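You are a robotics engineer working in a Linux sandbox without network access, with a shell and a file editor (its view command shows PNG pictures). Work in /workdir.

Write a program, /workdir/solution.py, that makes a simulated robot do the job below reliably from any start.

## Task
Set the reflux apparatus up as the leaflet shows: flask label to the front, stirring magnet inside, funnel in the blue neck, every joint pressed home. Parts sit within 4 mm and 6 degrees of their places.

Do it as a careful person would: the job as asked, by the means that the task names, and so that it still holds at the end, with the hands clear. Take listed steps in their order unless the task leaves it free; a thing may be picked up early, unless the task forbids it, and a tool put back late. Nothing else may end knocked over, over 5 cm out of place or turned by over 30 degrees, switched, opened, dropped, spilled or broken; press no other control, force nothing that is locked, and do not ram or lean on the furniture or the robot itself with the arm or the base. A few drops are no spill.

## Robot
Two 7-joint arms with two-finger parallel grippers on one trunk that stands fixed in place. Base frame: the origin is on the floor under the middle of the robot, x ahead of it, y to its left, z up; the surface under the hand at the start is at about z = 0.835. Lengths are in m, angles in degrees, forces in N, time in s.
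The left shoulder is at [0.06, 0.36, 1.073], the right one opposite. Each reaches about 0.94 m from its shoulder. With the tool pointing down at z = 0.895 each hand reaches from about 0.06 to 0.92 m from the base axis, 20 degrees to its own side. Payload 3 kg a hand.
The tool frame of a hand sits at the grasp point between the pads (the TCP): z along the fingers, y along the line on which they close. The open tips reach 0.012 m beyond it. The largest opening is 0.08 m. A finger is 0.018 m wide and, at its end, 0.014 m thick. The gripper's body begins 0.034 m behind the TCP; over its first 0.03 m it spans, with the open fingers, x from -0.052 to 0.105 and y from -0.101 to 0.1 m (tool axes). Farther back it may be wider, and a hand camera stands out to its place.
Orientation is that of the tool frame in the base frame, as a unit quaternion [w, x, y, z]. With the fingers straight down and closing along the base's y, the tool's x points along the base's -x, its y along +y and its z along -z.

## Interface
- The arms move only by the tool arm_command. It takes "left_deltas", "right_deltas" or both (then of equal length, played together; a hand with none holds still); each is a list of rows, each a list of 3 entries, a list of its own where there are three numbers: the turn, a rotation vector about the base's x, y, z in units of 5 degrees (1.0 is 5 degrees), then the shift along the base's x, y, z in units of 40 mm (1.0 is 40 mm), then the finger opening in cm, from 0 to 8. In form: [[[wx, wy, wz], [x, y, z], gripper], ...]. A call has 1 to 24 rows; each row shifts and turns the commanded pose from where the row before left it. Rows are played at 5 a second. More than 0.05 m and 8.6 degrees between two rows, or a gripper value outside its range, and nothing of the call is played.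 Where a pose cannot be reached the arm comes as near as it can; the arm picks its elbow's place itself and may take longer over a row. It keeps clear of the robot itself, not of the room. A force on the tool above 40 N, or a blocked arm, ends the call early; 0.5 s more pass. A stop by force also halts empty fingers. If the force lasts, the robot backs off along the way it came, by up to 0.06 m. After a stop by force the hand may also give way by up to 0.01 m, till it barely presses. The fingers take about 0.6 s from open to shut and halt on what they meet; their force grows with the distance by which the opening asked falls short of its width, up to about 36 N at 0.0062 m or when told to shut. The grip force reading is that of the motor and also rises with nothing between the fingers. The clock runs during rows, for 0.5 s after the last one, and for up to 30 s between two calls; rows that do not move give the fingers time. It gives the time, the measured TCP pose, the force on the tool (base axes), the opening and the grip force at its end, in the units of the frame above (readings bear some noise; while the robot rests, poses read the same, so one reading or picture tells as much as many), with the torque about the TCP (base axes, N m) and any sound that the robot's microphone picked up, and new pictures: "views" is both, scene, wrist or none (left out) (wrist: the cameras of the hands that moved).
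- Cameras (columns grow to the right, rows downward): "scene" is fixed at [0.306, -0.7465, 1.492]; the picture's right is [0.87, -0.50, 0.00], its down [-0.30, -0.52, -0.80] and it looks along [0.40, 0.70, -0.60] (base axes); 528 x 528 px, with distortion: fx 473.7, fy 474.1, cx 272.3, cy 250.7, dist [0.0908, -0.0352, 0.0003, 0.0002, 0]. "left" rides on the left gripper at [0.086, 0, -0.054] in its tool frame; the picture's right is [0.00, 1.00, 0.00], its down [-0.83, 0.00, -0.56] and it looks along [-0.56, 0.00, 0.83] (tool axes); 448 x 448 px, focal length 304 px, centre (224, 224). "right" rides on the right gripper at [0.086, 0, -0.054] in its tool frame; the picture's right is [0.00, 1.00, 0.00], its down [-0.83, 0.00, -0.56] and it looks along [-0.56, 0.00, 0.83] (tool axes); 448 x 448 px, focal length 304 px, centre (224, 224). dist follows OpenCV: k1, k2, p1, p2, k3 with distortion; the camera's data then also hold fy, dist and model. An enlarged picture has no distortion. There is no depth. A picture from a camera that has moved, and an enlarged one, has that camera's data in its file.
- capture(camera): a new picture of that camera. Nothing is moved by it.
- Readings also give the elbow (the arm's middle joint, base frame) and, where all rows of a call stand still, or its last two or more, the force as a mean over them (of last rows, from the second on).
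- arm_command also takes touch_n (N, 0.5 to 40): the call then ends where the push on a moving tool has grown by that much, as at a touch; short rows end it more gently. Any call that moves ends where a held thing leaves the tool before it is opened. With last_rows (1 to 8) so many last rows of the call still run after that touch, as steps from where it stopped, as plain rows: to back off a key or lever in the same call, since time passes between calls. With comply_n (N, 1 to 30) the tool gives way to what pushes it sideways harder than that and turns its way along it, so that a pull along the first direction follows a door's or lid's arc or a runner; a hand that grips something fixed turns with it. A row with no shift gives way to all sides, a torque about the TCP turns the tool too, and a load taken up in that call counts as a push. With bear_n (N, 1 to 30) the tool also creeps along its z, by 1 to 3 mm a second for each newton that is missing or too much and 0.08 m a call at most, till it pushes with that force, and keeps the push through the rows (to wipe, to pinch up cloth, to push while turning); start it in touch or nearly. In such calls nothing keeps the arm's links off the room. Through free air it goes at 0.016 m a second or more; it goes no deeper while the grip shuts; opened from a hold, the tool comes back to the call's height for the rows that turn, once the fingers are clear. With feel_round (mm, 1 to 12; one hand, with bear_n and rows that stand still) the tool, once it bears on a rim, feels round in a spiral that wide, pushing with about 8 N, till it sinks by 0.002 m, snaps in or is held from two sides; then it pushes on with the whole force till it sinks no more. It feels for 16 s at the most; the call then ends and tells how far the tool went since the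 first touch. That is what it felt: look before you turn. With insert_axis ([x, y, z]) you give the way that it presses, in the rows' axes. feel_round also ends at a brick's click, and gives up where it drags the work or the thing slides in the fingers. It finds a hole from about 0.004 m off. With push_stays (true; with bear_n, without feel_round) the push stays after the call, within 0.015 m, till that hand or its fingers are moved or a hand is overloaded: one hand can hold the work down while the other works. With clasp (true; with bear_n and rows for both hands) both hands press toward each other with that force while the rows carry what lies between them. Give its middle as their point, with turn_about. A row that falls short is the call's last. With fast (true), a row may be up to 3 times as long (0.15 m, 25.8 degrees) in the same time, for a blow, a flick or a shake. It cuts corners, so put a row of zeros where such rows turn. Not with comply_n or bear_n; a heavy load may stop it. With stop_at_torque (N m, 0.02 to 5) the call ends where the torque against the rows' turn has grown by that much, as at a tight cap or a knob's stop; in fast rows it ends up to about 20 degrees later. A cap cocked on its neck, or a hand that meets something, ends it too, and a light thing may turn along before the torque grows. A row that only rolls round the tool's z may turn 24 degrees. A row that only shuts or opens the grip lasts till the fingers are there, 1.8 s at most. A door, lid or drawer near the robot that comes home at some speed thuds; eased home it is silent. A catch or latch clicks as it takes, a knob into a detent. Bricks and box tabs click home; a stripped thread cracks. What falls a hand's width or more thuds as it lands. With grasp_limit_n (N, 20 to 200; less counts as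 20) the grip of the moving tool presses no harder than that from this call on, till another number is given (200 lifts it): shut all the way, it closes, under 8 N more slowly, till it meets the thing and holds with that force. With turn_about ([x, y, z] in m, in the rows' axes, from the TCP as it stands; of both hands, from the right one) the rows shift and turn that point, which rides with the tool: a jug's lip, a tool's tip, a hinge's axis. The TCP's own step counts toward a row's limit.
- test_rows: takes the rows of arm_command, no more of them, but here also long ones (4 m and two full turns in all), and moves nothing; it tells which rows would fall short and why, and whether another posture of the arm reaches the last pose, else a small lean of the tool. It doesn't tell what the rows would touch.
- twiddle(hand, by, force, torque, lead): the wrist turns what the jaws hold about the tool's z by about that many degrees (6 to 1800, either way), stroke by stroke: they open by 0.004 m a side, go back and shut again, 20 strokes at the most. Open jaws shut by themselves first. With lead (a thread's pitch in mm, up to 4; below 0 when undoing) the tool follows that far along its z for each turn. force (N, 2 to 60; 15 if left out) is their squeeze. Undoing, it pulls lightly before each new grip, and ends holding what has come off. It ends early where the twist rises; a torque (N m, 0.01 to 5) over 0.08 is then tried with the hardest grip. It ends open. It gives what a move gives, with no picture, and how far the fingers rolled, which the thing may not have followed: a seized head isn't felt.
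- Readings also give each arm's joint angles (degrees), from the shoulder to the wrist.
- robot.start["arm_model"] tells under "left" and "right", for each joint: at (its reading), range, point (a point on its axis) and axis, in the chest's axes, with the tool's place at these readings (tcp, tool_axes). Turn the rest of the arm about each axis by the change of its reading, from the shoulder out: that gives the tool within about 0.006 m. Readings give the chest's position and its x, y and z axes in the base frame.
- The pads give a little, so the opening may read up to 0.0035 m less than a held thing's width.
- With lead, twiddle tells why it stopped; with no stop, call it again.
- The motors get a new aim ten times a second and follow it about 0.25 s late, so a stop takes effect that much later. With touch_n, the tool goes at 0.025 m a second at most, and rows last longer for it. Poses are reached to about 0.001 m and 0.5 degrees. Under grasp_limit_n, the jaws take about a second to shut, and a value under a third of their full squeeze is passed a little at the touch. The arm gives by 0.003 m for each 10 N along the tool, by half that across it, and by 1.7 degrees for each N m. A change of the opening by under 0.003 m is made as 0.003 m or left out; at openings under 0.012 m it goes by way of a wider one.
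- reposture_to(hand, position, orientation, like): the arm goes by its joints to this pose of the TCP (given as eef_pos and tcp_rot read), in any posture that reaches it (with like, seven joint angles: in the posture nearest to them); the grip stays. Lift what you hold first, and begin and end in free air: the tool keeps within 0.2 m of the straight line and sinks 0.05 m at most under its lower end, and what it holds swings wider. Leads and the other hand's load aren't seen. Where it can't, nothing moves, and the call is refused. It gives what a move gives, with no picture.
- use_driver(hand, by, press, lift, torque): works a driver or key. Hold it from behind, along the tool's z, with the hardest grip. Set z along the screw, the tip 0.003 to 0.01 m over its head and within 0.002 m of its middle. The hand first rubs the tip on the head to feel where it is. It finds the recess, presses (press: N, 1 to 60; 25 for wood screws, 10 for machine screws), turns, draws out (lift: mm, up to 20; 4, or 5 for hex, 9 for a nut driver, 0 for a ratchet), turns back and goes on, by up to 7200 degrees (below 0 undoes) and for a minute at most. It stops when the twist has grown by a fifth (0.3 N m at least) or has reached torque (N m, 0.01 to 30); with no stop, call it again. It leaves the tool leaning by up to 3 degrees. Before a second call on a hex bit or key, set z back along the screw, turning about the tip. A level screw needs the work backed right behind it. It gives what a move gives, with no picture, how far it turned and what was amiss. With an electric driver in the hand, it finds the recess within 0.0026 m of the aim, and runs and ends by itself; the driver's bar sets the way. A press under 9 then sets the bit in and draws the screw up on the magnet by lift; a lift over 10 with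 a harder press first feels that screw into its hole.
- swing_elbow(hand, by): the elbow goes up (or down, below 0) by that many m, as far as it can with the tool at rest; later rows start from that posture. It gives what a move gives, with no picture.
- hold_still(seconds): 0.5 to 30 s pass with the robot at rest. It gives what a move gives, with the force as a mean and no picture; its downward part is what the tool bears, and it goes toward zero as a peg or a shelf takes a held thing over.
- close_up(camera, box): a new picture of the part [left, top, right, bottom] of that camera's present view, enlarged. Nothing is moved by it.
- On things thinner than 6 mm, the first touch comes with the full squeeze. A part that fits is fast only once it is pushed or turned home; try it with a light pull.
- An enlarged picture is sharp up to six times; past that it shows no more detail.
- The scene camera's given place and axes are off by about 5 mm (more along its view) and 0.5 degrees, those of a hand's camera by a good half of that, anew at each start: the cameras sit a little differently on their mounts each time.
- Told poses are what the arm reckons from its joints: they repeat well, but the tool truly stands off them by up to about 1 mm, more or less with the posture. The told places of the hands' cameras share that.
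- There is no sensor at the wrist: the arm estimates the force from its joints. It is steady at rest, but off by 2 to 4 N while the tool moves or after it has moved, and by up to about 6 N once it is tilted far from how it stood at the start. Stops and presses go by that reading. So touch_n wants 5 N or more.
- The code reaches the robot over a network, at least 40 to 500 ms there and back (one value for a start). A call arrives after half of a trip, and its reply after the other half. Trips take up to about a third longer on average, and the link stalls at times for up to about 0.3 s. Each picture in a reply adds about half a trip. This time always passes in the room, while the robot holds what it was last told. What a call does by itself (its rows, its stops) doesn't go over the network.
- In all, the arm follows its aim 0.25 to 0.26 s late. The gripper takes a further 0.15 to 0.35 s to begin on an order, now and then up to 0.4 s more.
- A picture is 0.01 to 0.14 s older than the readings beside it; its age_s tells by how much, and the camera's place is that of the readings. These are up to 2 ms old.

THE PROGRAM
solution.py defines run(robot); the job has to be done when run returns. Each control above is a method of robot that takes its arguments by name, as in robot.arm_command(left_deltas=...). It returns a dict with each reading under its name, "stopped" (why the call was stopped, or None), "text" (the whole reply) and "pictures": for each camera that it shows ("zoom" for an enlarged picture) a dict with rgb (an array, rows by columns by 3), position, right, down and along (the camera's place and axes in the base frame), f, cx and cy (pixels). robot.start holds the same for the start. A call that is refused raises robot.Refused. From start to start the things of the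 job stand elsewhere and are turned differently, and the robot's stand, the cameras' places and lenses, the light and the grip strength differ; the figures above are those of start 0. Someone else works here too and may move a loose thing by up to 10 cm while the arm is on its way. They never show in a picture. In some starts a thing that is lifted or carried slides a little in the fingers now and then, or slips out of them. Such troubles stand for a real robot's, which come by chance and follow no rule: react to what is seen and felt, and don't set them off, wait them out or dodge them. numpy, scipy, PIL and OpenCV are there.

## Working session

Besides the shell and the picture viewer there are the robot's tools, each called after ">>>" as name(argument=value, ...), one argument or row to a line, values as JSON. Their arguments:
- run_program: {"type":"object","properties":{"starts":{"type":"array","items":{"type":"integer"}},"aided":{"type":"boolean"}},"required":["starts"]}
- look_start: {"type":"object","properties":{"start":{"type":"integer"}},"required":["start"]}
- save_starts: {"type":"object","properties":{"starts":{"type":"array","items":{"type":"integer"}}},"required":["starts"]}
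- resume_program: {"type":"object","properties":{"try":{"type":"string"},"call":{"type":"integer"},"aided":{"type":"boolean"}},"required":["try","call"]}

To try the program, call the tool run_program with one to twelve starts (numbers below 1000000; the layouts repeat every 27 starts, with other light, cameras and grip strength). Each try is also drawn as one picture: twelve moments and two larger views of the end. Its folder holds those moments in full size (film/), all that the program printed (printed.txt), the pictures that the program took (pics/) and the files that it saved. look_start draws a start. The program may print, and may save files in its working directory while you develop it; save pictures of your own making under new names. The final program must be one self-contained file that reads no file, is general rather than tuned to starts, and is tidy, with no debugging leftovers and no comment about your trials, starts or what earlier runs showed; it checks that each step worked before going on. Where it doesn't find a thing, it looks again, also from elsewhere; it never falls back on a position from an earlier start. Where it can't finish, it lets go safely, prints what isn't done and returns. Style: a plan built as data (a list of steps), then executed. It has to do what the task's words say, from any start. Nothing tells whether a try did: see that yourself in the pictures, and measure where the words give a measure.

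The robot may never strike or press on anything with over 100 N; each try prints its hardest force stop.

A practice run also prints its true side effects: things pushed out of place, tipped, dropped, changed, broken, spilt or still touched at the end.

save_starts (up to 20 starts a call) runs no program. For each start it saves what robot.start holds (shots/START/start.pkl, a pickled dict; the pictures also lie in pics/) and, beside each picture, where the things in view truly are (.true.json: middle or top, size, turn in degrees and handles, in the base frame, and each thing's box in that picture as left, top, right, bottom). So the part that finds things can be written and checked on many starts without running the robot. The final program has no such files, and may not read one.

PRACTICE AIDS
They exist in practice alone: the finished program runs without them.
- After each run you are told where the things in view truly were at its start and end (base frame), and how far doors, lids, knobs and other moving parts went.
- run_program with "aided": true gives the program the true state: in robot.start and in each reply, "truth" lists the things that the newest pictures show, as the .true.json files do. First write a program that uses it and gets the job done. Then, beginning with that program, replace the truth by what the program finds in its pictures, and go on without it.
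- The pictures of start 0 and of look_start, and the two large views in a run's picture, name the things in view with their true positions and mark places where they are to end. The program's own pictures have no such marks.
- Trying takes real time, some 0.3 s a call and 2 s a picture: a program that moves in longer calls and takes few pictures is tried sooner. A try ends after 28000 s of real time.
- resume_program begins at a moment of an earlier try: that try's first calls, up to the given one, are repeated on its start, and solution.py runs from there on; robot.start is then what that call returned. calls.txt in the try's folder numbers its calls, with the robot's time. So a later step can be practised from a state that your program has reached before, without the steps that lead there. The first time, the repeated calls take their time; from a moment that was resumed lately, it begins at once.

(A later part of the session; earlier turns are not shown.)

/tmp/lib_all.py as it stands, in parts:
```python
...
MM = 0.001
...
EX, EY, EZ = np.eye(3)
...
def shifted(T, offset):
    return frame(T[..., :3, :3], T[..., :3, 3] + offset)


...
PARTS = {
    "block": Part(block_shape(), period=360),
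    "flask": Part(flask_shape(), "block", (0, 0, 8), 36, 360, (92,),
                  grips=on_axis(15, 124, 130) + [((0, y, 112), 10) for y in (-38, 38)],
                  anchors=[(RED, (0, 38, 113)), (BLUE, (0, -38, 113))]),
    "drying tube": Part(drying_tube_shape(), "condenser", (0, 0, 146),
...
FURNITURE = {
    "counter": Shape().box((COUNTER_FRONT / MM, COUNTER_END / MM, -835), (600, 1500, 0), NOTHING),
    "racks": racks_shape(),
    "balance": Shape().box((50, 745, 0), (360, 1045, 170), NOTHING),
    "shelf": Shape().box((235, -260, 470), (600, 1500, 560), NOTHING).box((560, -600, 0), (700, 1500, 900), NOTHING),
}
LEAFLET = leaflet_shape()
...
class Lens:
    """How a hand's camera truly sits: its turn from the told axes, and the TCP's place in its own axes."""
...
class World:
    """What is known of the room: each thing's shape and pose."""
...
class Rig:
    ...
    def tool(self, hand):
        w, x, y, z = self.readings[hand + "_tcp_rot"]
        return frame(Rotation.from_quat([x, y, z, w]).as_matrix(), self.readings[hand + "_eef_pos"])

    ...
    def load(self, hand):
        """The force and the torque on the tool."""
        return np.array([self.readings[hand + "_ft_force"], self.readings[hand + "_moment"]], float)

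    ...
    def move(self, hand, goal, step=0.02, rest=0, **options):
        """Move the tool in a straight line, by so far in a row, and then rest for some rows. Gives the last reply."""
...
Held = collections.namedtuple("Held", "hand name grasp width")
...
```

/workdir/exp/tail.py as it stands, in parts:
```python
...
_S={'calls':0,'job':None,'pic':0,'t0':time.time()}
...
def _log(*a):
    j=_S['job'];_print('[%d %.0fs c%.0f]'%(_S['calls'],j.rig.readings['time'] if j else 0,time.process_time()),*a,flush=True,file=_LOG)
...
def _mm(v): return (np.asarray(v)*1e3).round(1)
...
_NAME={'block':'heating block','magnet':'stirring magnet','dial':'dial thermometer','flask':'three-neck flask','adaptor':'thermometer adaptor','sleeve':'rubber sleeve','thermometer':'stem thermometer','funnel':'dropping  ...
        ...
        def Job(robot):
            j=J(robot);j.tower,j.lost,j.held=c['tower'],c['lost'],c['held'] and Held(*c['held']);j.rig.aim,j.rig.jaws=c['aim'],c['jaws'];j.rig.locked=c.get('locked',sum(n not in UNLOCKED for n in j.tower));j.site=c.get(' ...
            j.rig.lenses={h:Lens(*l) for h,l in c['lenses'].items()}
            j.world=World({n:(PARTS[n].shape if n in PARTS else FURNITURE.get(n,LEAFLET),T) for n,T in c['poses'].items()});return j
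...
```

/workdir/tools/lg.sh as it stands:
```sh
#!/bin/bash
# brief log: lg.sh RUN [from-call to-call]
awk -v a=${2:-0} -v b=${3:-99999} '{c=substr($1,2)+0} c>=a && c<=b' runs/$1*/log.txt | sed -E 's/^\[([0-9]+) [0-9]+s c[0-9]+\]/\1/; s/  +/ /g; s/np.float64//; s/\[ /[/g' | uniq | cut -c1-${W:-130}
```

```bash
cd /workdir && for s in 5 11; do echo "=== $s"; tools/lg.sh 019_start$s | grep -vE 'refit|gw|search|sunk|lined' | cut -c1-150 | awk '!/held|host/ || /q0\.[0-4]/ || /[0-9][0-9]\.[0-9]d/' ; done; ls runs/019_start0/ov | head -40; cat tools/ov.py tools/ck.py
```

```text
=== 5
0 STEP find the parts
52 STEP set the heating block up
52 goal [754.6 29.7 835.4] ['dial', 'bung']
52 take dial left tilt15 cost0.81 key(True, 385, 0) open12
71 put_down dial [685.3 403.2 854.7]
85 take bung left tilt13 cost0.91 key(False, 34, 0) open41
101 put_down bung [734.6 401.2 845.9]
117 drag left 1.61 61.0mm 0.0d
135 STEP flask into the block, label to the front
135 take flask left tilt34 cost0.57 key(False, 162, (120.0)) open40
140 !! Trouble the flask is not where it was
153 nudge adaptor right 1.82 8 40.0mm 45.0d
174 !! Trouble the adaptor is not where it was
193 take adaptor right tilt30 cost0.85 key(False, 26, 0) open41
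213 put_down adaptor [695. -88.6 845.7]
217 STOP arm_command stopped in row 6 (right hand): the force on the tool changed by as much as was asked; the 
221 nudge flask left 2.00 5 10.0mm 45.0d
235 STOP arm_command stopped in row 3 (left hand): the force on the tool changed by as much as was asked; the c
236 !! Trouble something is in the way at the flask
250 nudge flask left 2.00 3 20.0mm 0.0d
259 STOP arm_command stopped in row 3 (left hand): the force on the tool changed by as much as was asked; the c
260 !! Trouble something is in the way at the flask
272 take flask left tilt30 cost1.07 key(False, 179, (150.0)) open28
288 held flask q0.47 tip [-3. -8.4 -17.8] 10.8d w18.7 err[0 1 13]
288 put_down flask [742.3 169.7 888.9]
294 STOP arm_command stopped in row 6 (left hand): the force on the tool changed by as much as was asked; the c
298 take flask left tilt43 cost0.25 key(False, 66, (150.0)) open50
309 STOP arm_command stopped in row 4 (left hand): the force on the tool changed by as much as was asked; the c
310 !! Trouble the flask is not where it was
341 take flask left tilt37 cost0.82 key(False, 168, (135.0)) open40
353 put_down flask [644.6 169.7 835.4]
362 take flask left tilt0 cost0.12 key(False, 0, (225.0)) open50
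408 inserted tip-seat [0.7 0.3 1.3] 0.2d
415 HEARD snap
417 pressed locked 1/1 tip-seat [0.8 0.1 -0.2] 0.4d
420 STEP dial thermometer into the block's well
420 take dial left tilt47 cost0.18 key(False, 18, 0) open52
486 inserted tip-seat [-0.2 1.6 0.7] 0.3d
489 STEP stirring magnet into the flask
489 take magnet right tilt0 cost0.99 key(False, 17, 0) open30
534 inserted tip-seat [0.1 -0.1 2. ] 0.2d
536 HEARD thud
537 STEP adaptor into the red neck
537 take adaptor left tilt15 cost0.33 key(False, 73, 0) open41
588 inserted tip-seat [-0.3 -0.1 1. ] 0.2d
594 HEARD snap
596 pressed locked 2/2 tip-seat [0.2 -0.4 -0.6] 0.8d
599 STEP sleeve onto the adaptor
599 take sleeve right tilt0 cost0.35 key(False, 46, 0) open40
641 !! Replan the plan no longer fits
680 inserted tip-seat [0.1 0.1 1. ] 0.2d
687 HEARD snap
689 pressed locked 3/3 tip-seat [0.2 -0.2 -0.3] 0.6d
692 STEP stem thermometer through the sleeve
692 take thermometer left tilt16 cost0.03 key(False, 6, 0) open26
762 inserted tip-seat [0.8 0.4 1. ] 0.3d
769 HEARD snap
770 HEARD pop, pop
781 pressed locked 2/4 tip-seat [7. -3.5 0.8] 2.8d
784 STEP funnel into the blue neck
784 take funnel left tilt49 cost0.14 key(False, 24, (255.0)) open50
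794 !! Replan the plan no longer fits
794 take funnel left tilt49 cost0.13 key(False, 24, (270.0)) open50
845 inserted tip-seat [-0.7 0.5 1.5] 0.3d
851 HEARD snap, snap
864 pressed locked 4/5 tip-seat [0.3 -1.7 -0.9] 1.3d
867 STEP stopper into the funnel
867 take stopper right tilt3 cost0.26 key(False, 117, 0) open43
921 inserted tip-seat [0.6 0.1 1. ] 0.5d
927 HEARD snap
933 HEARD pop
944 pressed locked 4/6 tip-seat [4.1 1.1 -0.9] 6.8d
947 STEP condenser into the middle neck
947 take condenser left tilt45 cost0.25 key(False, 153, (270.0)) open40
1009 inserted tip-seat [0.2 -0.7 1.5] 0.2d
1016 HEARD snap, snap
1030 pressed locked 6/7 tip-seat [0.7 -0.1 -1. ] 0.4d
1033 STEP drying tube onto the condenser
1033 take drying tube left tilt15 cost0.60 key(False, 40, 0) open44
1083 held drying tube q0.44 tip [-0.2 -0.7 -0.2] 1.7d w22.7 err[-1 0 3]
1093 HEARD snap, pop
1093 inserted tip-seat [0.8 0.3 2.3] 0.9d
1107 pressed locked 6/8 tip-seat [0.7 0.2 2.1] 1.7d
1110 STEP bung into the drying tube
1110 take bung left tilt0 cost0.52 key(False, 123, 0) open41
1133 !! Trouble the bung is not where it was
1151 take bung left tilt0 cost0.48 key(False, 123, 0) open41
1165 !! Trouble the bung is not where it was
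1183 take bung left tilt0 cost0.47 key(False, 123, 0) open41
1197 !! Trouble the bung is not where it was
1215 take bung left tilt0 cost0.48 key(False, 123, 0) open41
1229 !! Trouble the bung is not where it was
1247 take bung left tilt0 cost0.49 key(False, 123, 0) open41
1261 !! Trouble the bung is not where it was
1279 take bung left tilt0 cost0.48 key(False, 123, 0) open41
1293 !! Trouble the bung is not where it was
1311 take bung left tilt0 cost0.49 key(False, 123, 0) open41
1325 !! Trouble the bung is not where it was
1343 take bung left tilt0 cost0.48 key(False, 123, 0) open41
1357 !! Trouble the bung is not where it was
1359 !! Not done, because the bung is not where it was: bung into the drying tube; every joint pressed home
1365 END real 1739s
=== 11
0 STEP find the parts
106 STEP set the heating block up
106 goal [635.4 -29.5 835.3] ['adaptor']
106 take adaptor left tilt15 cost0.40 key(False, 73, 0) open41
126 put_down adaptor [668.9 380.5 845.6]
135 STOP arm_command stopped in row 6 (left hand): the force on the tool changed by as much as was asked; the c
139 drag left 2.72 103.2mm 85.4d
159 drag left 1.12 8.9mm 3.5d
173 STEP flask into the block, label to the front
173 take flask left tilt0 cost0.11 key(False, 0, (45.0)) open50
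223 inserted tip-seat [-0.2 0.2 1.7] 0.3d
229 HEARD snap
231 pressed locked 1/1 tip-seat [0.3 1.2 0.1] 0.6d
234 STEP dial thermometer into the block's well
234 take dial left tilt62 cost0.16 key(False, 12, 0) open52
279 held dial q0.47 tip [0.6 -0.3 -0.2] 0.2d w30.8 err[0 0 1]
287 inserted tip-seat [0. -0. 0.9] 0.2d
290 STEP stirring magnet into the flask
290 take magnet right tilt0 cost1.18 key(False, 17, 0) open30
332 inserted tip-seat [-0.1 -0.5 2.2] 0.1d
334 HEARD thud
335 STEP adaptor into the red neck
335 take adaptor left tilt14 cost0.18 key(False, 72, 0) open41
351 STOP arm_command stopped in row 4 (left hand): the force on the tool passed its limit at 40 N (the readings
388 inserted tip-seat [-0.1 -0.1 0.8] 0.2d
393 HEARD snap
395 pressed locked 2/2 tip-seat [-0. -0.4 -0.5] 0.5d
398 STEP sleeve onto the adaptor
398 take sleeve right tilt1 cost0.39 key(False, 46, 0) open40
406 !! NoWay reposture_to was refused (it found no way there; nothing moved)
406 take sleeve right tilt1 cost0.39 key(False, 46, 0) open40
453 inserted tip-seat [-0.1 0.4 1.5] 0.1d
459 HEARD snap
461 pressed locked 3/3 tip-seat [-0.1 0.1 -0. ] 0.5d
464 STEP stem thermometer through the sleeve
464 take thermometer left tilt14 cost0.03 key(False, 3, 0) open26
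516 STOP arm_command stopped in row 4 (left hand): the force on the tool changed by as much as was asked; the c
516 inserted tip-seat [-0.2 0.5 0.8] 0.2d
521 HEARD snap, pop
529 HEARD pop
536 pressed locked 2/4 tip-seat [0.5 -3.5 0.1] 1.7d
539 STEP funnel into the blue neck
539 take funnel right tilt1 cost0.12 key(False, 90, (15.0)) open40
609 inserted tip-seat [0.1 0.1 2.3] 0.1d
613 HEARD snap
630 pressed locked 3/5 tip-seat [3.1 6.4 -0.5] 2.2d
633 STEP stopper into the funnel
633 !! Trouble the fingers cannot get at the stopper
633 !! Not done, because the fingers cannot get at the stopper: stopper into the funnel; condenser into the middle neck; drying tu
641 END real 1099s
0047_refit_adaptor_0.40.jpg
0047_refit_adaptor_0.98.jpg
0049_refit_adaptor_0.40.jpg
0049_refit_adaptor_0.97.jpg
0051_refit_adaptor_0.43.jpg
0051_refit_adaptor_0.95.jpg
0054_held_adaptor.jpg
0067_refit_adaptor_0.29.jpg
0067_refit_adaptor_0.97.jpg
0079_refit_bung_0.89.jpg
0082_refit_bung_0.87.jpg
0084_refit_bung_0.56.jpg
0099_refit_bung_0.86.jpg
0112_refit_block_0.72.jpg
0114_refit_block_0.76.jpg
0121_refit_block_0.72.jpg
0135_refit_block_0.84.jpg
0137_refit_block_0.80.jpg
0144_refit_block_0.84.jpg
0154_refit_flask_0.68.jpg
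0156_refit_flask_0.70.jpg
0158_refit_flask_0.66.jpg
0161_held_flask.jpg
0187_held_flask.jpg
0187_host_block.jpg
0200_held_flask.jpg
0200_host_block.jpg
0213_held_flask.jpg
0213_host_block.jpg
0247_refit_dial_0.85.jpg
0249_refit_dial_0.85.jpg
0251_refit_dial_0.87.jpg
0254_held_dial.jpg
0274_held_dial.jpg
0274_host_block.jpg
0299_refit_magnet_0.78.jpg
0301_refit_magnet_0.77.jpg
0303_refit_magnet_0.36.jpg
0303_refit_magnet_0.48.jpg
0306_held_magnet.jpg
import sys,glob,cv2,os,numpy as np
# ov.py [-s size] RUN:pat ...   (pat = call number, optionally followed by text)
a=sys.argv[1:];size=300
if a[0]=='-s': size=int(a[1]);a=a[2:]
if os.path.exists('/tmp/m.png'): os.remove('/tmp/m.png')
ims=[]
for x in a:
    if ':' in x: run,x=x.split(':')
    n=''.join(c for c in x if c.isdigit());t=x[len(n):]
    fs=[f for f in sorted(glob.glob(f'/workdir/runs/{run.replace("s","_start")}/ov/*{t}*')) if int(os.path.basename(f)[:4])<=int(n)]
    f=fs[-1];im=cv2.imread(f);h=im.shape[0]
    for k in range(im.shape[1]//h):
        t=cv2.resize(im[:,k*h:(k+1)*h],(size,size),interpolation=cv2.INTER_AREA);cv2.putText(t,os.path.basename(f)[:-4],(3,12),0,0.42,(255,255,0),1);ims.append(t)
c=min(len(ims),1250//size);ims+=[ims[0]*0]*(-len(ims)%c)
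cv2.imwrite('/tmp/m.png',np.vstack([np.hstack(ims[i:i+c]) for i in range(0,len(ims),c)]))
import sys
exec(open('/workdir/tools/dev.py').read())
class _R:
    class Refused(Exception): pass
def job(path):
    c=pickle.load(open(glob.glob('/workdir/runs/'+path)[0],'rb'));r=_R();r.start=c['readings']
    j=Job(r);j.tower,j.lost,j.held=c['tower'],c['lost'],c['held'] and Held(*c['held']);j.rig.aim,j.rig.jaws=c['aim'],c['jaws'];j.rig.locked=c.get('locked',0);j.site=c.get('site')
    j.rig.lenses={h:Lens(*l) for h,l in c['lenses'].items()}
    j.world=World({n:(PARTS[n].shape if n in PARTS else FURNITURE.get(n,LEAFLET),T) for n,T in c['poses'].items()});return j
def hd(h): return '%s tilt%.0f cost%.2f key%s open%.0f'%(h.hand,angle_between(h.tool[:3,2],-EZ),h.cost,h.key,h.opening*1e3)
def ovs(run,pats,cols=4,size=400):
    fs=[f for p in pats for f in sorted(glob.glob(f'/workdir/runs/{run}*/ov/{p}*'))];ims=[]
    for f in fs:
        im=cv2.imread(f)[...,::-1]
        for k in range(im.shape[1]//im.shape[0]):
            t=cv2.resize(im[:,k*im.shape[0]:(k+1)*im.shape[0]],(size,size),interpolation=cv2.INTER_AREA);cv2.putText(t,os.path.basename(f)[:-4],(3,12),0,0.45,(0,255,255),1);ims.append(t)
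    tile(ims,cols)
```

```bash
cd /workdir && W=150 tools/lg.sh 019_start5 750 784; W=150 tools/lg.sh 019_start11 505 539
```

```text
752 host sleeve q0.74 [0.75 0.72 0.76 0.72] [0. -0.2 -0.2] 0.0d
752 held thermometer q0.73 tip [-0.7 -0.7 -0.2] 1.9d w5.5 err[0 -1 0]
753 lined left tilt15 cost0.02 keyNone open28
758 sunk tip-seat [-0.3 0.1 130.1] 0.3d w5.5
759 gw 40.0 tip-seat [-0.5 -0.2 90.1] 0.3d F [-1. -0.3 2.1] M [-0.01 -0.37] w5.5
760 gw 40.0 tip-seat [1. 0.4 50.4] 0.3d F [-0.3 -0.1 2.3] M [-0.03 -0.06] w5.5
761 gw 40.0 tip-seat [1.1 0.4 10.6] 0.3d F [-0.4 -0.2 2. ] M [0. -0.09] w5.5
762 gw 9.6 tip-seat [0.8 0.4 1. ] 0.3d F [-1.4 0. 0.7] M [0.03 -0.32] w5.5
762 inserted tip-seat [0.8 0.4 1. ] 0.3d
763 gw 2.0 tip-seat [1.4 0.2 0.8] 0.5d F [-1.3 0.2 3.5] M [0.02 -0.31] w5.5
764 gw 2.0 tip-seat [1.8 0.3 0.8] 0.7d F [-0.8 -0.2 6.8] M [0.06 -0.27] w5.5
765 gw 2.0 tip-seat [1.8 0.2 0.7] 0.7d F [-1.6 0.4 9.5] M [0.1 -0.24] w5.5
766 gw 2.0 tip-seat [3.4 -0. 0.7] 1.5d F [-2.1 1.4 12.1] M [0.22 -0.09] w5.5
767 gw 2.0 tip-seat [3.3 -0.3 0.6] 1.5d F [-0.5 0.2 14.2] M [0.2 -0.19] w5.5
768 gw 2.0 tip-seat [3.9 -0.6 0.5] 1.8d F [-0.5 0.2 16.8] M [0.2 -0.17] w5.5
769 HEARD snap
769 gw 2.0 tip-seat [3.8 -0.8 -0.4] 1.8d F [-0.6 0.5 18.3] M [0.22 -0.1 ] w5.5
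770 HEARD pop, pop
771 gw 2.0 tip-seat [4. -0.4 -0.5] 1.7d F [0. 0.1 4.1] M [0.06 -0.21] w5.5
772 gw 2.0 tip-seat [4.2 -0.7 -0.6] 1.8d F [-0.2 0.1 7. ] M [0.07 -0.19] w5.5
773 gw 2.0 tip-seat [5. -1.7 -0.5] 2.2d F [-0.6 0.1 12.2] M [0.12 0.18] w5.5
774 gw 2.0 tip-seat [4.9 -2.2 -0.5] 2.2d F [-0.8 0. 14.6] M [0.08 0.18] w5.5
775 gw 2.0 tip-seat [5.2 -2.3 -0.5] 2.3d F [-0.9 0. 16.2] M [0.07 0.18] w5.5
776 gw 2.0 tip-seat [5.4 -2.7 -0.5] 2.6d F [-0.1 -0.5 19.1] M [0.15 0.1 ] w5.5
777 gw 2.0 tip-seat [5.7 -2.7 -0.5] 2.6d F [-0.5 -0.7 21.7] M [0.14 0.11] w5.5
778 gw 2.0 tip-seat [5.2 -2.4 -0.8] 2.3d F [1. -1.1 23.4] M [0.21 -0.05] w5.5
779 gw 2.0 tip-seat [5.8 -2.8 -0.8] 2.3d F [-0.4 -1.2 25.8] M [0.24 -0.01] w5.5
780 gw 2.0 tip-seat [6.9 -4. -0.7] 2.9d F [-0.6 -2.7 27.6] M [0.12 0.3 ] w5.5
781 pressed locked 2/4 tip-seat [7. -3.5 0.8] 2.8d
784 STEP funnel into the blue neck
784 take funnel left tilt49 cost0.14 key(False, 24, (255.0)) open50
508 host sleeve q0.59 [0.62 0.6 0.6 0.52] [0.6 0. 0.1] 0.0d
508 held thermometer q0.64 tip [0.9 -0.5 -1.8] 1.6d w5.6 err[0 0 0]
509 lined left tilt15 cost0.00 keyNone open28
512 sunk tip-seat [0. 0.2 129.9] 0.2d w5.6
513 gw 40.0 tip-seat [0. 0.2 90.2] 0.2d F [-0.1 1.4 -0.2] M [-0.04 0.01] w5.6
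514 gw 40.0 tip-seat [-0.4 0.6 50.2] 0.3d F [2.3 -0.5 -1.3] M [0.07 0.21] w5.6
515 gw 40.0 tip-seat [-0.3 0.1 10.9] 0.4d F [-2.2 -2.7 0.2] M [0.12 0.06] w5.6
516 STOP arm_command stopped in row 4 (left hand): the force on the tool changed by as much as was asked; the c
516 gw 9.9 tip-seat [-0.2 0.5 0.8] 0.2d F [0.9 -1. 0.2] M [0.16 0.09] w5.6
516 inserted tip-seat [-0.2 0.5 0.8] 0.2d
517 gw 2.0 tip-seat [0.1 0.1 0.7] 0.2d F [1. -0.3 3. ] M [0.18 0.07] w5.6
518 gw 2.0 tip-seat [0.4 -0.4 0.7] 0.2d F [-1.1 1.5 6.7] M [0.1 0.04] w5.6
519 gw 2.0 tip-seat [0.6 -0.4 0.6] 0.2d F [-0.5 0.4 9.5] M [0.15 -0.01] w5.6
520 gw 2.0 tip-seat [0.5 0.4 0.5] 0.3d F [-0.4 0.7 12.5] M [0.08 -0.07] w5.6
521 HEARD snap, pop
521 gw 2.0 tip-seat [0.1 -0.3 -0.6] 0.3d F [0.3 0.3 14.5] M [-0.06 0.03] w5.6
522 gw 2.0 tip-seat [0.4 -1.1 -0.7] 0.3d F [-0.6 -0.2 18. ] M [-0.02 0.08] w5.6
523 gw 2.0 tip-seat [0.4 -1. -0.6] 0.4d F [-0.1 -0.1 19.2] M [0.14 0.01] w5.6
524 gw 2.0 tip-seat [0.7 -1.4 -0.7] 0.5d F [-0.3 -0.4 25. ] M [0.23 -0.03] w5.6
525 gw 2.0 tip-seat [0.9 -2. -0.7] 0.6d F [-1.2 -0.5 28.8] M [0.29 -0.02] w5.6
527 gw 2.0 tip-seat [0.8 -1.4 -0.7] 0.6d F [-1. -0.1 3.9] M [0.13 -0.12] w5.6
528 gw 2.0 tip-seat [0.7 -1.8 -0.7] 0.6d F [-0.8 -0.1 7.3] M [0.19 -0.1 ] w5.6
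529 HEARD pop
529 gw 2.0 tip-seat [0.6 -2.8 -0.6] 0.9d F [1.3 -1.1 9.4] M [0.32 -0.11] w5.6
530 gw 2.0 tip-seat [0.7 -4.3 -0.9] 1.0d F [0.6 -1.8 11.1] M [0.3 -0.04] w5.6
531 gw 2.0 tip-seat [0.8 -4.3 -1.1] 1.0d F [-0.5 -2. 14.3] M [0.34 0.04] w5.6
532 gw 2.0 tip-seat [1.2 -4.8 -1.1] 1.1d F [-0.5 -0.2 18. ] M [0.26 0.16] w5.6
533 gw 2.0 tip-seat [1.5 -4.2 -1.3] 1.6d F [-0.2 -1.6 21.5] M [0.22 0.21] w5.6
534 gw 2.0 tip-seat [1.4 -4.6 -1.4] 1.6d F [0. -1.5 24.9] M [0.32 0.1 ] w5.6
535 gw 2.0 tip-seat [1.1 -4.7 -1.4] 1.6d F [0.8 -0.6 27.7] M [0.26 0.01] w5.6
536 pressed locked 2/4 tip-seat [0.5 -3.5 0.1] 1.7d
539 STEP funnel into the blue neck
539 take funnel right tilt1 cost0.12 key(False, 90, (15.0)) open40
```

```bash
cd /workdir && for f in runs/01[4-9]*/log.txt; do echo "== $f"; awk '/STEP/{s=$0; sub(/.*STEP /,"",s)} /HEARD/{if ($0 ~ /snap|pop/) {h=$0; p=prev; getline n; sub(/^[^]]*\] */,"",p); sub(/^[^]]*\] */,"",n); sub(/.*HEARD/,"",h); printf "%s |%s | %s || %s\n", substr(s,1,10),h,p,n; prev=n; next}} /gw|press/{prev=$0}' $f | sed -E 's/  +/ /g; s/\[ /[/g; s/tip-seat//g; s/gw 2.0//g' | cut -c1-170; done
```

```text
== runs/015_start0/log.txt
flask into | snap | press  [-0.4 -0.3 1.5] 0.3d F[-0.3 -0.1 -0.7] w27.9 || pressed True  [1.2 -1.2 -0.1] 0.8d F[-5.2 3.2 22.6] w27.9
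== runs/016_start0/log.txt
adaptor in | snap | press  [0.2 -0.1 1.2] 0.1d F[0.5 1. 0.7] w18.7 || pressed True  [0.4 0.1 0. ] 0.4d F[-4. -0.6 21.6] w19.0
sleeve ont | snap | press  [0.3 0.2 1. ] 0.0d F[-0.5 -0.4 0.7] w20.1 || pressed True  [-0.1 0.3 -0.5] 0.6d F[-4.1 -1.3 21.1] w20.1
stem therm | snap, pop, pop | press  [-0.2 -0.3 1.3] 0.3d F[1.2 2.7 1.3] w5.4 || pressed True  [1.6 -2.3 -0.6] 0.7d F[1.4 2.4 14.6] w5.4
stem therm | snap | 0.7d F[1.4 2.4 14.6] w5.4 || STEP funnel into the blue neck
stem therm | snap | press  [-0.4 0.8 2. ] 0.3d F[0.4 0.8 0.9] w19.7 || pressed True  [0.2 1.5 1.9] 0.5d F[-0.6 1.2 12. ] w19.7
== runs/017_start0/log.txt
stem therm | pop | || dn tcp-home [-1. -3. 0.1] rot [0.06 -0.46 0.02] F [1.1 3.1 11.7] M [-0.36, 0.18, -0.28] pop
stem therm | snap, pop | rot [0.06 -0.46 0.02] F [1.1 3.1 11.7] M [-0.36, 0.18, -0.28] pop || dn tcp-home [-0.8 -3.3 -1.1] rot [-0.08 -0.44 0.1 ] F [0.2 1.9 16.3] M [-0.2
stem therm | snap | rot [-0.08 -0.44 0.1 ] F [0.2 1.9 16.3] M [-0.22, 0.32, -0.23] snap, pop || up tcp-home [-0.7 -2.7 -1.1] rot [-0.07 -0.67 -0.01] F [0.9 0.7 16.3] M [-
== runs/018_start11/log.txt
flask into | snap |   [0.5 0.3 1. ] 0.2d F [-0.5 0. 23.9] M [0.08 0. ] w28.0 ||   [-0.1 0.4 0.1] 0.2d F [-1.4 2.8 25.8] M [0.13 0.13] w28.0
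== runs/018_start2/log.txt
flask into | snap |   [1.1 -0.2 0.6] 0.2d F [0.2 -0.9 21. ] M [0.1 0.19] w28.1 ||   [0.3 0. -0.2] 0.3d F [-7.2 -0.3 23.7] M [0.03 0.01] w28.1
== runs/018_start5/log.txt
== runs/018_start9/log.txt
flask into | snap |   [0.9 0.1 1.5] 0.8d F [-1.3 0.4 22.9] M [-0.1 0.05] w30.0 ||   [0.2 -0. 0.6] 0.8d F [-4.5 0.8 25.5] M [-0.11 0.03] w30.0
adaptor in | snap |   [0.5 0.3 1. ] 0.4d F [-0.9 -0.9 15.8] M [0.1 0. ] w18.8 ||   [0.1 0.3 0.3] 0.6d F [-3. -2.4 18. ] M [0.14 0.11] w18.8
sleeve ont | snap |   [0.1 0.3 0.5] 1.0d F [-0.7 -0.1 18.1] M [0.05 -0.05] w20.1 ||   [0.5 0.2 -0.5] 1.2d F [2.5 -0.1 19.6] M [-0.05 -0.09] w20.1
stem therm | snap |   [0.9 -0.7 0.8] 0.7d F [0.3 0.4 15.2] M [-0.12 0.06] w5.6 ||   [0.9 -0.3 -0.2] 0.7d F [-0.6 0.9 17.1] M [-0.03 -0.01] w5.6
funnel int | snap |   [-0.5 0. 1.8] 0.3d F [0.2 -0.5 14.1] M [0.17 0.24] w19.5 ||   [-0.1 0. 1. ] 0.4d F [-0.7 -0.1 15.7] M [0.13 0.04] w19.5
stopper in | snap |   [1. 0.2 0.7] 0.9d F [-2.6 -0.6 14.2] M [0.01 -0.06] w22.8 ||   [0.8 0.4 -0.4] 0.9d F [0.5 0.6 15.2] M [0.02 -0.09] w22.8
condenser | snap |   [-0.5 -0.4 0.6] 0.2d F [-1. -0.5 16. ] M [-0.11 0.01] w19.5 ||   [0.2 -0.2 -0.2] 0.2d F [2.4 0.2 17.8] M [-0.06 0.06] w19.5
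drying tub | snap |   [-0.1 -0.3 0.8] 0.7d F [0. -0.4 13.7] M [-0.04 0.02] w23.1 ||   [-0. -0.2 0.3] 0.7d F [1.5 1.4 16.1] M [-0.15 -0.02] w23.1
== runs/019_start0/log.txt
flask into | snap |   [0.5 0.1 0.7] 0.7d F [-0.5 0.2 19.4] M [0.14 0.24] w27.9 ||   [-0.9 0.6 -0.3] 0.6d F [-5.2 4. 22.3] M [0.09 0.03] w27.9
adaptor in | snap |   [0.4 -0.8 0.2] 0.2d F [0. -1.9 16.2] M [0.1 0.21] w18.7 ||   [0.1 -0.5 -0.5] 0.0d F [-1.4 0.4 17.9] M [0.12 0.13] w18.7
sleeve ont | snap |   [0.1 0.3 0.7] 0.7d F [-2. -0.5 18. ] M [-0.03 0.08] w20.1 ||   [-0.1 0.2 -0.4] 0.8d F [0.4 0.5 18.7] M [0.08 0.05] w20.1
== runs/019_start11/log.txt
flask into | snap |   [-0.6 -0. 1.3] 1.0d F [1.6 -0.5 14.4] M [0.09 -0.03] w28.0 ||   [0.2 1.2 0.1] 0.6d F [2.2 1.2 16.5] M [0.13 0.09] w28.0
adaptor in | snap |   [0.5 -0.3 0.4] 0.5d F [-1.7 2. 15.5] M [-0.11 -0.04] w18.8 ||   [-0. -0.5 -0.5] 0.5d F [-1.7 -1.6 18.5] M [0.01 0.15] w18.8
sleeve ont | snap |   [0.1 0.5 1. ] 0.5d F [-1. -0.7 17.2] M [0.02 0.05] w20.0 ||   [-0. 0.2 -0.1] 0.5d F [-1.1 -1. 18.6] M [-0.03 0.1 ] w20.0
stem therm | snap, pop |   [0.5 0.4 0.5] 0.3d F [-0.4 0.7 12.5] M [0.08 -0.07] w5.6 ||   [0.1 -0.3 -0.6] 0.3d F [0.3 0.3 14.5] M [-0.06 0.03] w5.6
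stem therm | pop |   [0.7 -1.8 -0.7] 0.6d F [-0.8 -0.1 7.3] M [0.19 -0.1 ] w5.6 ||   [0.6 -2.8 -0.6] 0.9d F [1.3 -1.1 9.4] M [0.32 -0.11] w5.6
funnel int | snap |   [0.1 2.1 1. ] 0.4d F [-0.3 0.8 10.5] M [0.04 -0.34] w20.0 ||   [-0. 2.3 0.1] 0.4d F [0.1 0.9 12.4] M [0.06 -0.08] w20.0
== runs/019_start2/log.txt
flask into | snap |   [0.2 0.7 0.6] 0.5d F [-1.6 -0.4 22.7] M [-0.05 -0.04] w28.1 ||   [0.4 -0. 0.1] 0.2d F [2.2 -0.7 24.3] M [0.12 0.14] w28.1
== runs/019_start5/log.txt
flask into | snap |   [1.4 0.1 0.8] 0.3d F [-0.1 0.6 17.8] M [0.25 0.04] w27.9 ||   [0.6 0.1 -0.2] 0.2d F [-7.8 2.5 19.3] M [0.05 -0.19] w27.9
adaptor in | snap |   [0.4 0. 0.2] 0.8d F [-0.2 0.1 15.8] M [-0.02 -0.03] w18.7 ||   [0.2 -0.4 -0.7] 0.9d F [-0.2 -0.4 18.2] M [-0.15 -0.12] w18.7
sleeve ont | snap |   [0.6 -0.1 0.6] 0.6d F [-1.2 -0.8 15.6] M [0.03 0.01] w19.5 ||   [0.3 -0.2 -0.4] 0.6d F [-2.9 0.4 16.9] M [-0.06 -0.17] w19.5
stem therm | snap |   [3.9 -0.6 0.5] 1.8d F [-0.5 0.2 16.8] M [0.2 -0.17] w5.5 ||   [3.8 -0.8 -0.4] 1.8d F [-0.6 0.5 18.3] M [0.22 -0.1 ] w5.5
stem therm | pop, pop | 1.8d F [-0.6 0.5 18.3] M [0.22 -0.1 ] w5.5 ||   [4. -0.4 -0.5] 1.7d F [0. 0.1 4.1] M [0.06 -0.21] w5.5
funnel int | snap, snap |   [-0. 3.4 -0.7] 0.4d F [0.9 2.6 15.1] M [0.07 0. ] w29.0 ||   [0.2 -0.6 -1. ] 0.6d F [1.7 -2.1 17.4] M [-0.22 0.18] w29.0
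stopper in | snap |   [0.6 0.3 0.4] 1.4d F [-0.8 -0.9 12.5] M [0.03 -0.25] w22.3 ||   [0.9 0.5 -0.3] 1.8d F [2. 1.2 14.6] M [0.21 -0.24] w22.3
stopper in | pop |   [2.1 0.9 -0.6] 3.9d F [0.5 0.8 27.3] M [0.15 -0.53] w22.3 ||   [1.7 -0.1 -0.5] 4.1d F [1.1 0.5 2.1] M [-0.02 -0.27] w22.3
condenser | snap, snap |   [0.2 -0.9 0.2] 0.4d F [1. -0.9 14.8] M [0.2 -0.01] w18.9 ||   [0.1 -0.2 -1. ] 0.1d F [-0.7 -0.7 19.1] M [0.3 0.19] w18.9
drying tub | snap, pop | gw 2.4  [1.3 0.2 3.4] 0.8d F [-0.7 -0.1 15.8] M [-0.03 0.08] w22.7 || gw 2.3  [0.8 0.3 2.3] 0.9d F [1. 0.6 17.9] M [0.03 -0.26] w22.7
```

```bash
cd /workdir && cat src/b_parts.py; ls exp; cat tools/build.py
```

```text
# ---------------------------------------------------------------- the parts, the room and the hands

class Part:
    """A part of the apparatus. Its z axis points up and its x axis to the front when it is in place.

    host, seat: the part that takes it and its origin there; dip: how far it goes in;
    period: the turn after which it looks the same (0 for round); lying: the tilts of its axis on the counter;
    grips: (point, radius) of the round places to take it by; spare: more such places, good only for moving it;
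    anchors: (material, points) to search from.
    """

    def __init__(self, shape, host=None, seat=(0, 0, 0), dip=21, period=0, lying=(90,), grips=(), spare=(), anchors=()):
        self.shape, self.host, self.period, self.lying = shape, host, period, lying
        self.seat, self.dip = frame(p=np.multiply(seat, MM)), dip * MM
        self.grips, self.spare = ([(np.multiply(point, MM), radius * MM) for point, radius in places]
                                  for places in (grips, spare))
        self.anchors = [(material, np.reshape(points, (-1, 3)) * MM) for material, points in anchors]


def on_axis(radius, *heights):
    return [((0, 0, z), radius) for z in heights]


def small_cone(material):
    return 0, 21, 5.8, 7.0, material


def with_socket(shape, top, base=(0, 0)):
    return shape.ring((*base, top), 7.3, GLASS, WHITE)


def block_shape():
    shape = Shape().lathe([(0, 34.5, 68, 68, NOTHING), (34.5, 35.5, 68, 68, WHITE)]).ring((0, 0, 35.5), 50.2, GREY, WHITE)
    shape.lathe([(0, 36, 11.2, 11.2, NOTHING), (36, 37, 11.2, 11.2, WHITE)], (57.9, 52.2, 0))
    for angle in (45, 135, 225, 315):
        shape.box((52, -6.5, 35), (54, 6.5, 58), NOTHING, turn(EZ, angle))
    return shape.bore([(7, 18, 29, 41.4), (18, 28, 41.4, 47.5), (28, 36, 47.5, 50.3), (36, 80, 50.3, 50.3)])


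def flask_shape():
    arc = np.radians(np.linspace(-56.8, 73, 12))
    z, r = 43.5 + 52 * np.sin(arc), 52 * np.cos(arc)
    shape = Shape().lathe([(z[k], z[k + 1], r[k], r[k + 1], GLASS) for k in range(11)])
    shape.lathe([(93, 106, 15, 15, GLASS), (106, 135.5, 15, 15, WHITE)]).ring((0, 0, 135.5), 13.0, GLASS, WHITE)
    for y, band in ((-38, BLUE), (38, RED)):
        shape.lathe([(70, 98.5, 9.9, 9.9, GLASS), (98.5, 105.7, 9.9, 9.9, WHITE), (105.7, 119.7, 10.1, 10.1, band),
                     (119.7, 122.7, 9.9, 9.9, WHITE)], (0, y, 0))
        with_socket(shape, 122.7, (0, y))
    return shape


def funnel_shape():
    shape = Shape().lathe([small_cone(WHITE), (21, 24, 9.3, 9.3, GLASS), (24, 28, 9.3, 5, GLASS), (28, 49, 5, 5, GLASS),
                           (49, 62, 5, 15, GLASS), (62, 107, 15, 15, GLASS), (107, 115, 15, 10, GLASS),
                           (115, 139, 10, 10, WHITE)])
    shape.lathe([(-12, 12, 4.5, 4.5, WHITE)], (0, 0, 38.5), EX)
    return with_socket(shape.box((12, -10, 36.2), (20, 10, 40.8), BLUE), 139)


def condenser_shape():
    shape = Shape().lathe([(0, 26.5, 10.4, 11.75, WHITE), (26.5, 29, 14.3, 14.3, GLASS), (29, 34, 14.3, 8.7, GLASS),
                           (34, 40, 8.7, 8.7, GLASS), (40, 48, 8.7, 14.9, GLASS), (48, 135, 14.9, 14.9, GLASS),
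                           (135, 143, 14.9, 10, GLASS), (143, 167, 10, 10, WHITE)])
    for z in (60, 123):
        shape.lathe([(14, 33, 3.7, 3.7, WHITE)], (0, 0, z), -EX)
    return with_socket(shape, 167)


def stopper_shape():
    shape = Shape().lathe([small_cone(BLUE)])
    for angle in (22.5, 67.5, 112.5, 157.5):
        shape.box((-11.1, -4.6, 21), (11.1, 4.6, 35), BLUE, turn(EZ, angle))
    return shape


def thermometer_shape():
    shape = Shape().lathe([(0, 3, 1.3, 3, RED), (3, 7.5, 3, 3.1, RED), (7.5, 171.5, 3.2, 3.2, YELLOW),
                           (171.5, 173, 3.2, 1.5, GLASS)])
    for angle in (30, 90, 150):
        shape.box((-6, -3.46, 128), (6, 3.46, 139.5), YELLOW, turn(EZ, angle))
    return shape


def sleeve_shape():
    shape = Shape().lathe([(0, 18.4, 10.2, 10.2, RED)])
    return shape.ring((0, 0, 16.3), 3.5, BLACK, RED).ring((0, 0, 0), 6.9, BLACK, RED, -EZ)


def drying_tube_shape():
    return with_socket(Shape().lathe([
        (0, 20.5, 5.8, 7, WHITE), (20.5, 23.5, 9.5, 9.5, GLASS), (23.5, 27, 9.5, 5, GLASS), (27, 33.5, 5, 12, GLASS),
        (33.5, 61, 11.8, 11.8, ORANGE), (61, 67, 12, 10, GLASS), (67, 91, 10.1, 10.1, WHITE)]), 91)


def bung_shape():
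    return Shape().lathe([small_cone(GREEN), (21, 34, 10.5, 10.5, GREEN), (34, 35, 10.5, 9.5, GREEN), (35, 43, 3, 3, WHITE)])


def adaptor_shape():
    shape = Shape().lathe([small_cone(WHITE), (21, 39, 10.3, 10.3, WHITE), (39, 47, 6.6, 6.6, WHITE)])
    return shape.ring((0, 0, 47), 3.6, GLASS, WHITE)


def dial_shape():
    shape = Shape().lathe([(0, 3, 0.5, 2, STEEL), (3, 80, 2, 2, STEEL), (80, 83, 3, 16, STEEL), (83, 94, 16, 16, STEEL)])
    return shape.ring((0, 0, 94), 14.5, WHITE, STEEL)


def magnet_shape():
    return Shape().lathe([(-9.4, -7.2, 3, 5.2, WHITE), (-7.2, 7.2, 5.2, 5.2, WHITE), (7.2, 9.4, 5.2, 3, WHITE)])


def along(*heights):
    return np.outer(heights, EZ)


# In the order of the search: what is easiest to tell comes first.
PARTS = {
    "block": Part(block_shape(), period=360),
    "flask": Part(flask_shape(), "block", (0, 0, 8), 36, 360, (92,),
                  grips=on_axis(15, 124, 130) + [((0, y, 112), 10) for y in (-38, 38)],
                  anchors=[(RED, (0, 38, 113)), (BLUE, (0, -38, 113))]),
    "drying tube": Part(drying_tube_shape(), "condenser", (0, 0, 146),
                        grips=on_axis(12, 48) + on_axis(10, 81), spare=on_axis(6.4, 9), anchors=[(ORANGE, along(47))]),
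    "thermometer": Part(thermometer_shape(), "sleeve", (0, 0, -109.6), 128, 60, (92,),
                        grips=on_axis(3.2, 153, 161), spare=on_axis(3.2, 45, 75, 105),
                        anchors=[(YELLOW, along(*range(44, 170, 10)))]),
    "bung": Part(bung_shape(), "drying tube", (0, 0, 70), lying=(77, 90),
                 grips=on_axis(10.5, 28, 31.5, 35), spare=on_axis(6.4, 9), anchors=[(GREEN, along(26))]),
    "stopper": Part(stopper_shape(), "funnel", (0, 0, 118), period=45, lying=(73, 90),
                    grips=on_axis(11.6, 28, 31.5, 35), spare=on_axis(6.4, 9), anchors=[(BLUE, along(26))]),
    "sleeve": Part(sleeve_shape(), "adaptor", (0, 0, 39), 8, grips=on_axis(10.2, 10, 13.5), anchors=[(RED, along(9))]),
    "condenser": Part(condenser_shape(), "flask", (0, 0, 109), 26.5, 360,
                      grips=on_axis(14.9, 77, 92, 107) + on_axis(10, 157), spare=on_axis(11.1, 13),
                      anchors=[(GLASS, along(*range(10, 160, 12)))]),
    "funnel": Part(funnel_shape(), "flask", (0, -38, 101.3), period=360,
                   grips=on_axis(15, 75, 95) + on_axis(10, 129), spare=on_axis(6.4, 9),
                   anchors=[(GLASS, along(*range(58, 135, 10))), (BLUE, (16, 0, 38.5))]),
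    "adaptor": Part(adaptor_shape(), "flask", (0, 38, 101.3),
                    grips=on_axis(10.3, 31.5, 35), spare=on_axis(6.4, 9), anchors=[(WHITE, along(20, 29))]),
    "dial": Part(dial_shape(), "block", (57.9, 52.2, 4), 33, lying=(92,),
                 grips=on_axis(16, 88.5, 91), spare=on_axis(2, 30, 50, 68), anchors=[(STEEL, along(*range(16, 92, 8)))]),
    "magnet": Part(magnet_shape(), "flask", (0, 0, 148), 0, grips=on_axis(5, 0), anchors=[(WHITE, along(0))]),
}

# The room's frame has its origin on the counter under the middle of the long rack.
RACKS = (((0, 0), (22, 130), 28), ((110, 0), (30, 120), 33), ((110, 590), (70, 22), 50))
RACK_HOLES = ([(0, y, 7.2, 28) for y in (-100, -50, 0, 50, 100)]
              + [(110, -80, 7.2, 33), (110, 0, 12, 33), (110, 80, 7.2, 33), (151, 591, 3.6, 50), (70, 591, 2.4, 50)])
COUNTER_FRONT, COUNTER_END = -87 * MM, -206 * MM


def racks_shape():
    shape = Shape()
    for (x, y), (a, b), height in RACKS:
        shape.box((x - a, y - b, 0), (x + a, y + b, height), NOTHING)
        shape.border(np.array([(x - a, y - b, height), (x + a, y - b, height), (x + a, y + b, height),
                               (x - a, y + b, height)], float), GREY, NOTHING)
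    for x, y, radius, height in RACK_HOLES:
        shape.bore([(3, height + 20, radius, radius)], (x, y, 0))
    return shape


def leaflet_shape():
    lean = turn(EY, 35)
    shape = Shape().box((0, -210, 0), (4, 210, 322), NOTHING, lean, (-95, 0, 3))
    corners = np.array([(0, -210, 0), (0, 210, 0), (0, 210, 322), (0, -210, 322)]) @ lean.T + (-95, 0, 3)
    return shape.border(corners, WHITE, NOTHING, -lean[:, 0])


FURNITURE = {
    "counter": Shape().box((COUNTER_FRONT / MM, COUNTER_END / MM, -835), (600, 1500, 0), NOTHING),
    "racks": racks_shape(),
    "balance": Shape().box((50, 745, 0), (360, 1045, 170), NOTHING),
    "shelf": Shape().box((235, -260, 470), (600, 1500, 560), NOTHING).box((560, -600, 0), (700, 1500, 900), NOTHING),
}
LEAFLET = leaflet_shape()

MOUNT = frame(axes_from([-0.5626, 0, 0.8267], EY), [0.086, 0, -0.054])
PAD, TIP = 3 * MM, 12 * MM
PALM = [((-21, -101, -50), (21, 101, -34)), ((-26, -101, -70), (26, 101, -50)), ((-32, -101, -104), (32, 101, -70)),
        ((-52, -18, -84), (-20, 18, -47)), ((28, -8, -108), (72, 8, -76)), ((-26, -92, -155), (26, 92, -112))]
CAMERA_BOX = ((73, -14, -86), (113, 14, -49))
FINGER = [((-8.7, 0, -6), (8.7, 14.4, 11)), ((-6, 0, 11), (6, 14, 12)), ((-10, 0, -34), (10, 14.4, -6)),
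          ((-10.5, 14.4, -34), (10.5, 26.5, -21))]
FINGER_LINES = [((8.5, 9.45, -4), (8.5, 9.45, 8), EX, -EY, BLACK, GREY),
                ((-7.5, 8.04, -5.65), (7.5, 8.04, -5.65), (0.5, 0, -1), EZ, BLACK, GREY),
                ((8.5, 14.25, -4), (8.5, 14.25, 8), EX, -EY, GREY, NOTHING),
                ((8.5, 0, 9.85), (8.5, 8, 9.85), EX, -EZ, BLACK, NOTHING)]


@functools.cache
def hand_shape(opening_mm, body=True):
    """The gripper in its tool frame, or its fingers alone."""
    shape = Shape()
    for (low, high), side in itertools.product(FINGER, (1, -1)):
        shape.box(np.add(low, (0, opening_mm / 2, 0)) * (1, side, 1),
                  np.add(high, (0, opening_mm / 2, 0)) * (1, side, 1), NOTHING)
    for side in (1, -1):
        shape.box((-10, 0, -19), (10, -10 * side, 0), NOTHING, turn(EX, 35 * side), (0, side * (opening_mm / 2 + 15.7), -5.5))
    if body:
        for low, high in [*PALM, CAMERA_BOX]:
            shape.box(low, high, NOTHING)
        shape.lathe([(-240, -104, 46, 46, NOTHING)])
    return shape
common.py
e1.py
e2.py
gt0.py
pop.py
tail.py
#!/usr/bin/env python3
"""build.py [tail files...]: solution.py = src/*.py + tails"""
import glob,sys
s=''.join(open(f).read() for f in sorted(glob.glob('/workdir/src/*.py')))
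for t in sys.argv[1:]: s+='\n\n'+open(t).read()
open('/workdir/solution.py','w').write(s)
compile(s,'solution.py','exec'); print(len(s.splitlines()),'lines')
```

```bash
cd /workdir && cat exp/pop.py | head -30; cat > exp/x.py <<'EOF'
def _load(robot,path,held=None):
    c=pickle.load(open(path,'rb'));robot.start={**c['readings'],**robot.start}
    j=Job(robot);j.tower,j.lost,j.held=c['tower'],c['lost'],c['held'] and Held(*c['held']);j.rig.jaws=c['jaws'];j.rig.locked=c['locked']
    j.rig.lenses={h:Lens(*l) for h,l in c['lenses'].items()}
    j.world=World({n:(PARTS[n].shape if n in PARTS else FURNITURE.get(n,LEAFLET),T) for n,T in c['poses'].items()});_S['job']=j;return j
def _tr(j,cam='right'):
    r=j.rig.robot.capture(camera=cam);t={x['name']:x for x in r['truth']}
    return ' '.join('%s%s'%(n[:2],_mm(np.array(t[_NAME[n]]['centre'])-(0.638,-0.05,0.9)).round(1)) for n in ('block','flask','adaptor','sleeve','thermometer') if _NAME[n] in t)
EOF
cat > exp/x1.py <<'EOF'
def run(robot):
    import glob
    j=_load(robot,sorted(glob.glob('/workdir/runs/019_start11/sub_4*.pkl'))[-1]);rig=j.rig;h='left'
    idle=rig.load(h);T0=rig.tool(h)
    def show(tag): _log(tag,_mm(rig.tool(h)[:3,3]-T0[:3,3]),'F',(rig.load(h)-idle)[0].round(1),'M',(rig.load(h)-idle)[1],_tr(j))
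    show('start')
    for k in range(10):
        rig.move(h,shifted(rig.aim[h],-2*MM*EZ),0.006,rest=2);show('dn')
        if rig.locked!=3 or 'snap' in str(rig.readings.get('heard')): break
    for k in range(16):
        rig.move(h,shifted(rig.aim[h],(2 if k<4 else 1.5)*MM*EZ),0.006,rest=2);show('up')
EOF
ls runs/019_start11/sub_4*; python3 tools/build.py exp/tail.py exp/x.py exp/x1.py
```

```text
def _press(j,hand,home):
    r=j.rig
    def step(dz,tag):
        rep=r.move(hand,shifted(r.aim[hand],dz*MM*EZ),rest=2)
        _log(tag,'tcp-home',_mm(r.tool(hand)[:3,3]-home[:3,3]),'rot',np.degrees(rotvec(r.tool(hand)[:3,:3]@home[:3,:3].T)),'F',r.force(hand),'M',r.readings[hand+'_moment'],rep.get('heard') or '')
        return rep.get('heard') or ''
    for cyc in range(2):
        while r.force(hand)[2]<(18 if cyc==0 else 26):
            if step(-1.5,'dn') and cyc==0: break
        while r.force(hand)[2]>-8 and r.tool(hand)[2,3]<home[2,3]+4*MM: step(2.5,'up')
    raise RuntimeError('done')
Job.press=_press
runs/019_start11/sub_406.pkl
runs/019_start11/sub_423.pkl
runs/019_start11/sub_464.pkl
runs/019_start11/sub_483.pkl
2747 lines
```

>>> resume_program(
  try="runs/019_start11",
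  call=516,
  aided=true,
)

```text
start 11: the program ran to its end; ended at 894 s after 35 calls; force stops 1, the hardest at 40 N; side effects: rfx thermometer is still touched; picture: runs/020_start11/film.png
truly, at the start (base frame, m): heating block middle [0.644, -0.056, 0.864], turned -175.0 degrees; stirring magnet middle [0.625, -0.39, 0.868], turned -90.0 degrees; dial thermometer middle [0.586, 0.139, 0.852], turned -137.0 degrees; three-neck flask middle [0.722, 0.175, 0.902], turned -62.0 degrees; thermometer adaptor middle [0.699, 0.055, 0.845], turned 61.0 degrees; rubber sleeve middle [0.62, -0.309, 0.872], turned -77.0 degrees; stem thermometer middle [0.776, 0.301, 0.925], turned -90.0 degrees; dropping funnel middle [0.733, -0.21, 0.917], turned -90.0 degrees; funnel stopper middle [0.677, -0.226, 0.847], turned 105.0 degrees; coil condenser middle [0.823, 0.0, 0.848], turned 36.0 degrees; drying tube middle [0.824, -0.36, 0.847], turned 134.0 degrees; vented bung middle [0.827, -0.311, 0.845], turned 1.0 degrees; bench balance tare key middle [0.703, 0.521, 0.939], slid to -0.0 (shut 0.0, open 0.002); bench balance middle [0.83, 0.605, 0.918], turned -90.0 degrees
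truly, at the end (base frame, m): heating block middle [0.637, -0.03, 0.864], turned -90.0 degrees; stirring magnet middle [0.647, -0.011, 0.851], turned 158.0 degrees; dial thermometer middle [0.581, -0.082, 0.886], turned 96.0 degrees; three-neck flask middle [0.638, -0.03, 0.911], turned -91.0 degrees; thermometer adaptor middle [0.638, -0.068, 0.968], turned -130.0 degrees; rubber sleeve middle [0.638, -0.068, 0.992], turned -142.0 degrees; stem thermometer middle [0.638, -0.068, 0.984], turned -146.0 degrees; dropping funnel middle [0.733, -0.21, 0.917], turned -90.0 degrees; funnel stopper middle [0.677, -0.226, 0.847], turned 105.0 degrees; coil condenser middle [0.823, 0.0, 0.848], turned 36.0 degrees; drying tube middle [0.824, -0.36, 0.847], turned 134.0 degrees; vented bung middle [0.827, -0.311, 0.845], turned 1.0 degrees; spares drawer middle [0.741, -0.104, 0.68], slid to 0.0 (shut 0.0, open 0.35); leaflet middle [1.027, -0.226, 0.968], turned -91.0 degrees
truly, parts that move: bench balance tare key slides from 0 (shut) to 2 (open) mm: -0 at the start, -0 to -0 on the way, -0 at the end; spares drawer slides from 0 (shut) to 350 (open) mm: 0 at the start, 0 to 0 on the way, 0 at the end; weighing drawer slides from 0 (shut) to 350 (open) mm: 0 at the start, 0 to 0 on the way, 0 at the end
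```

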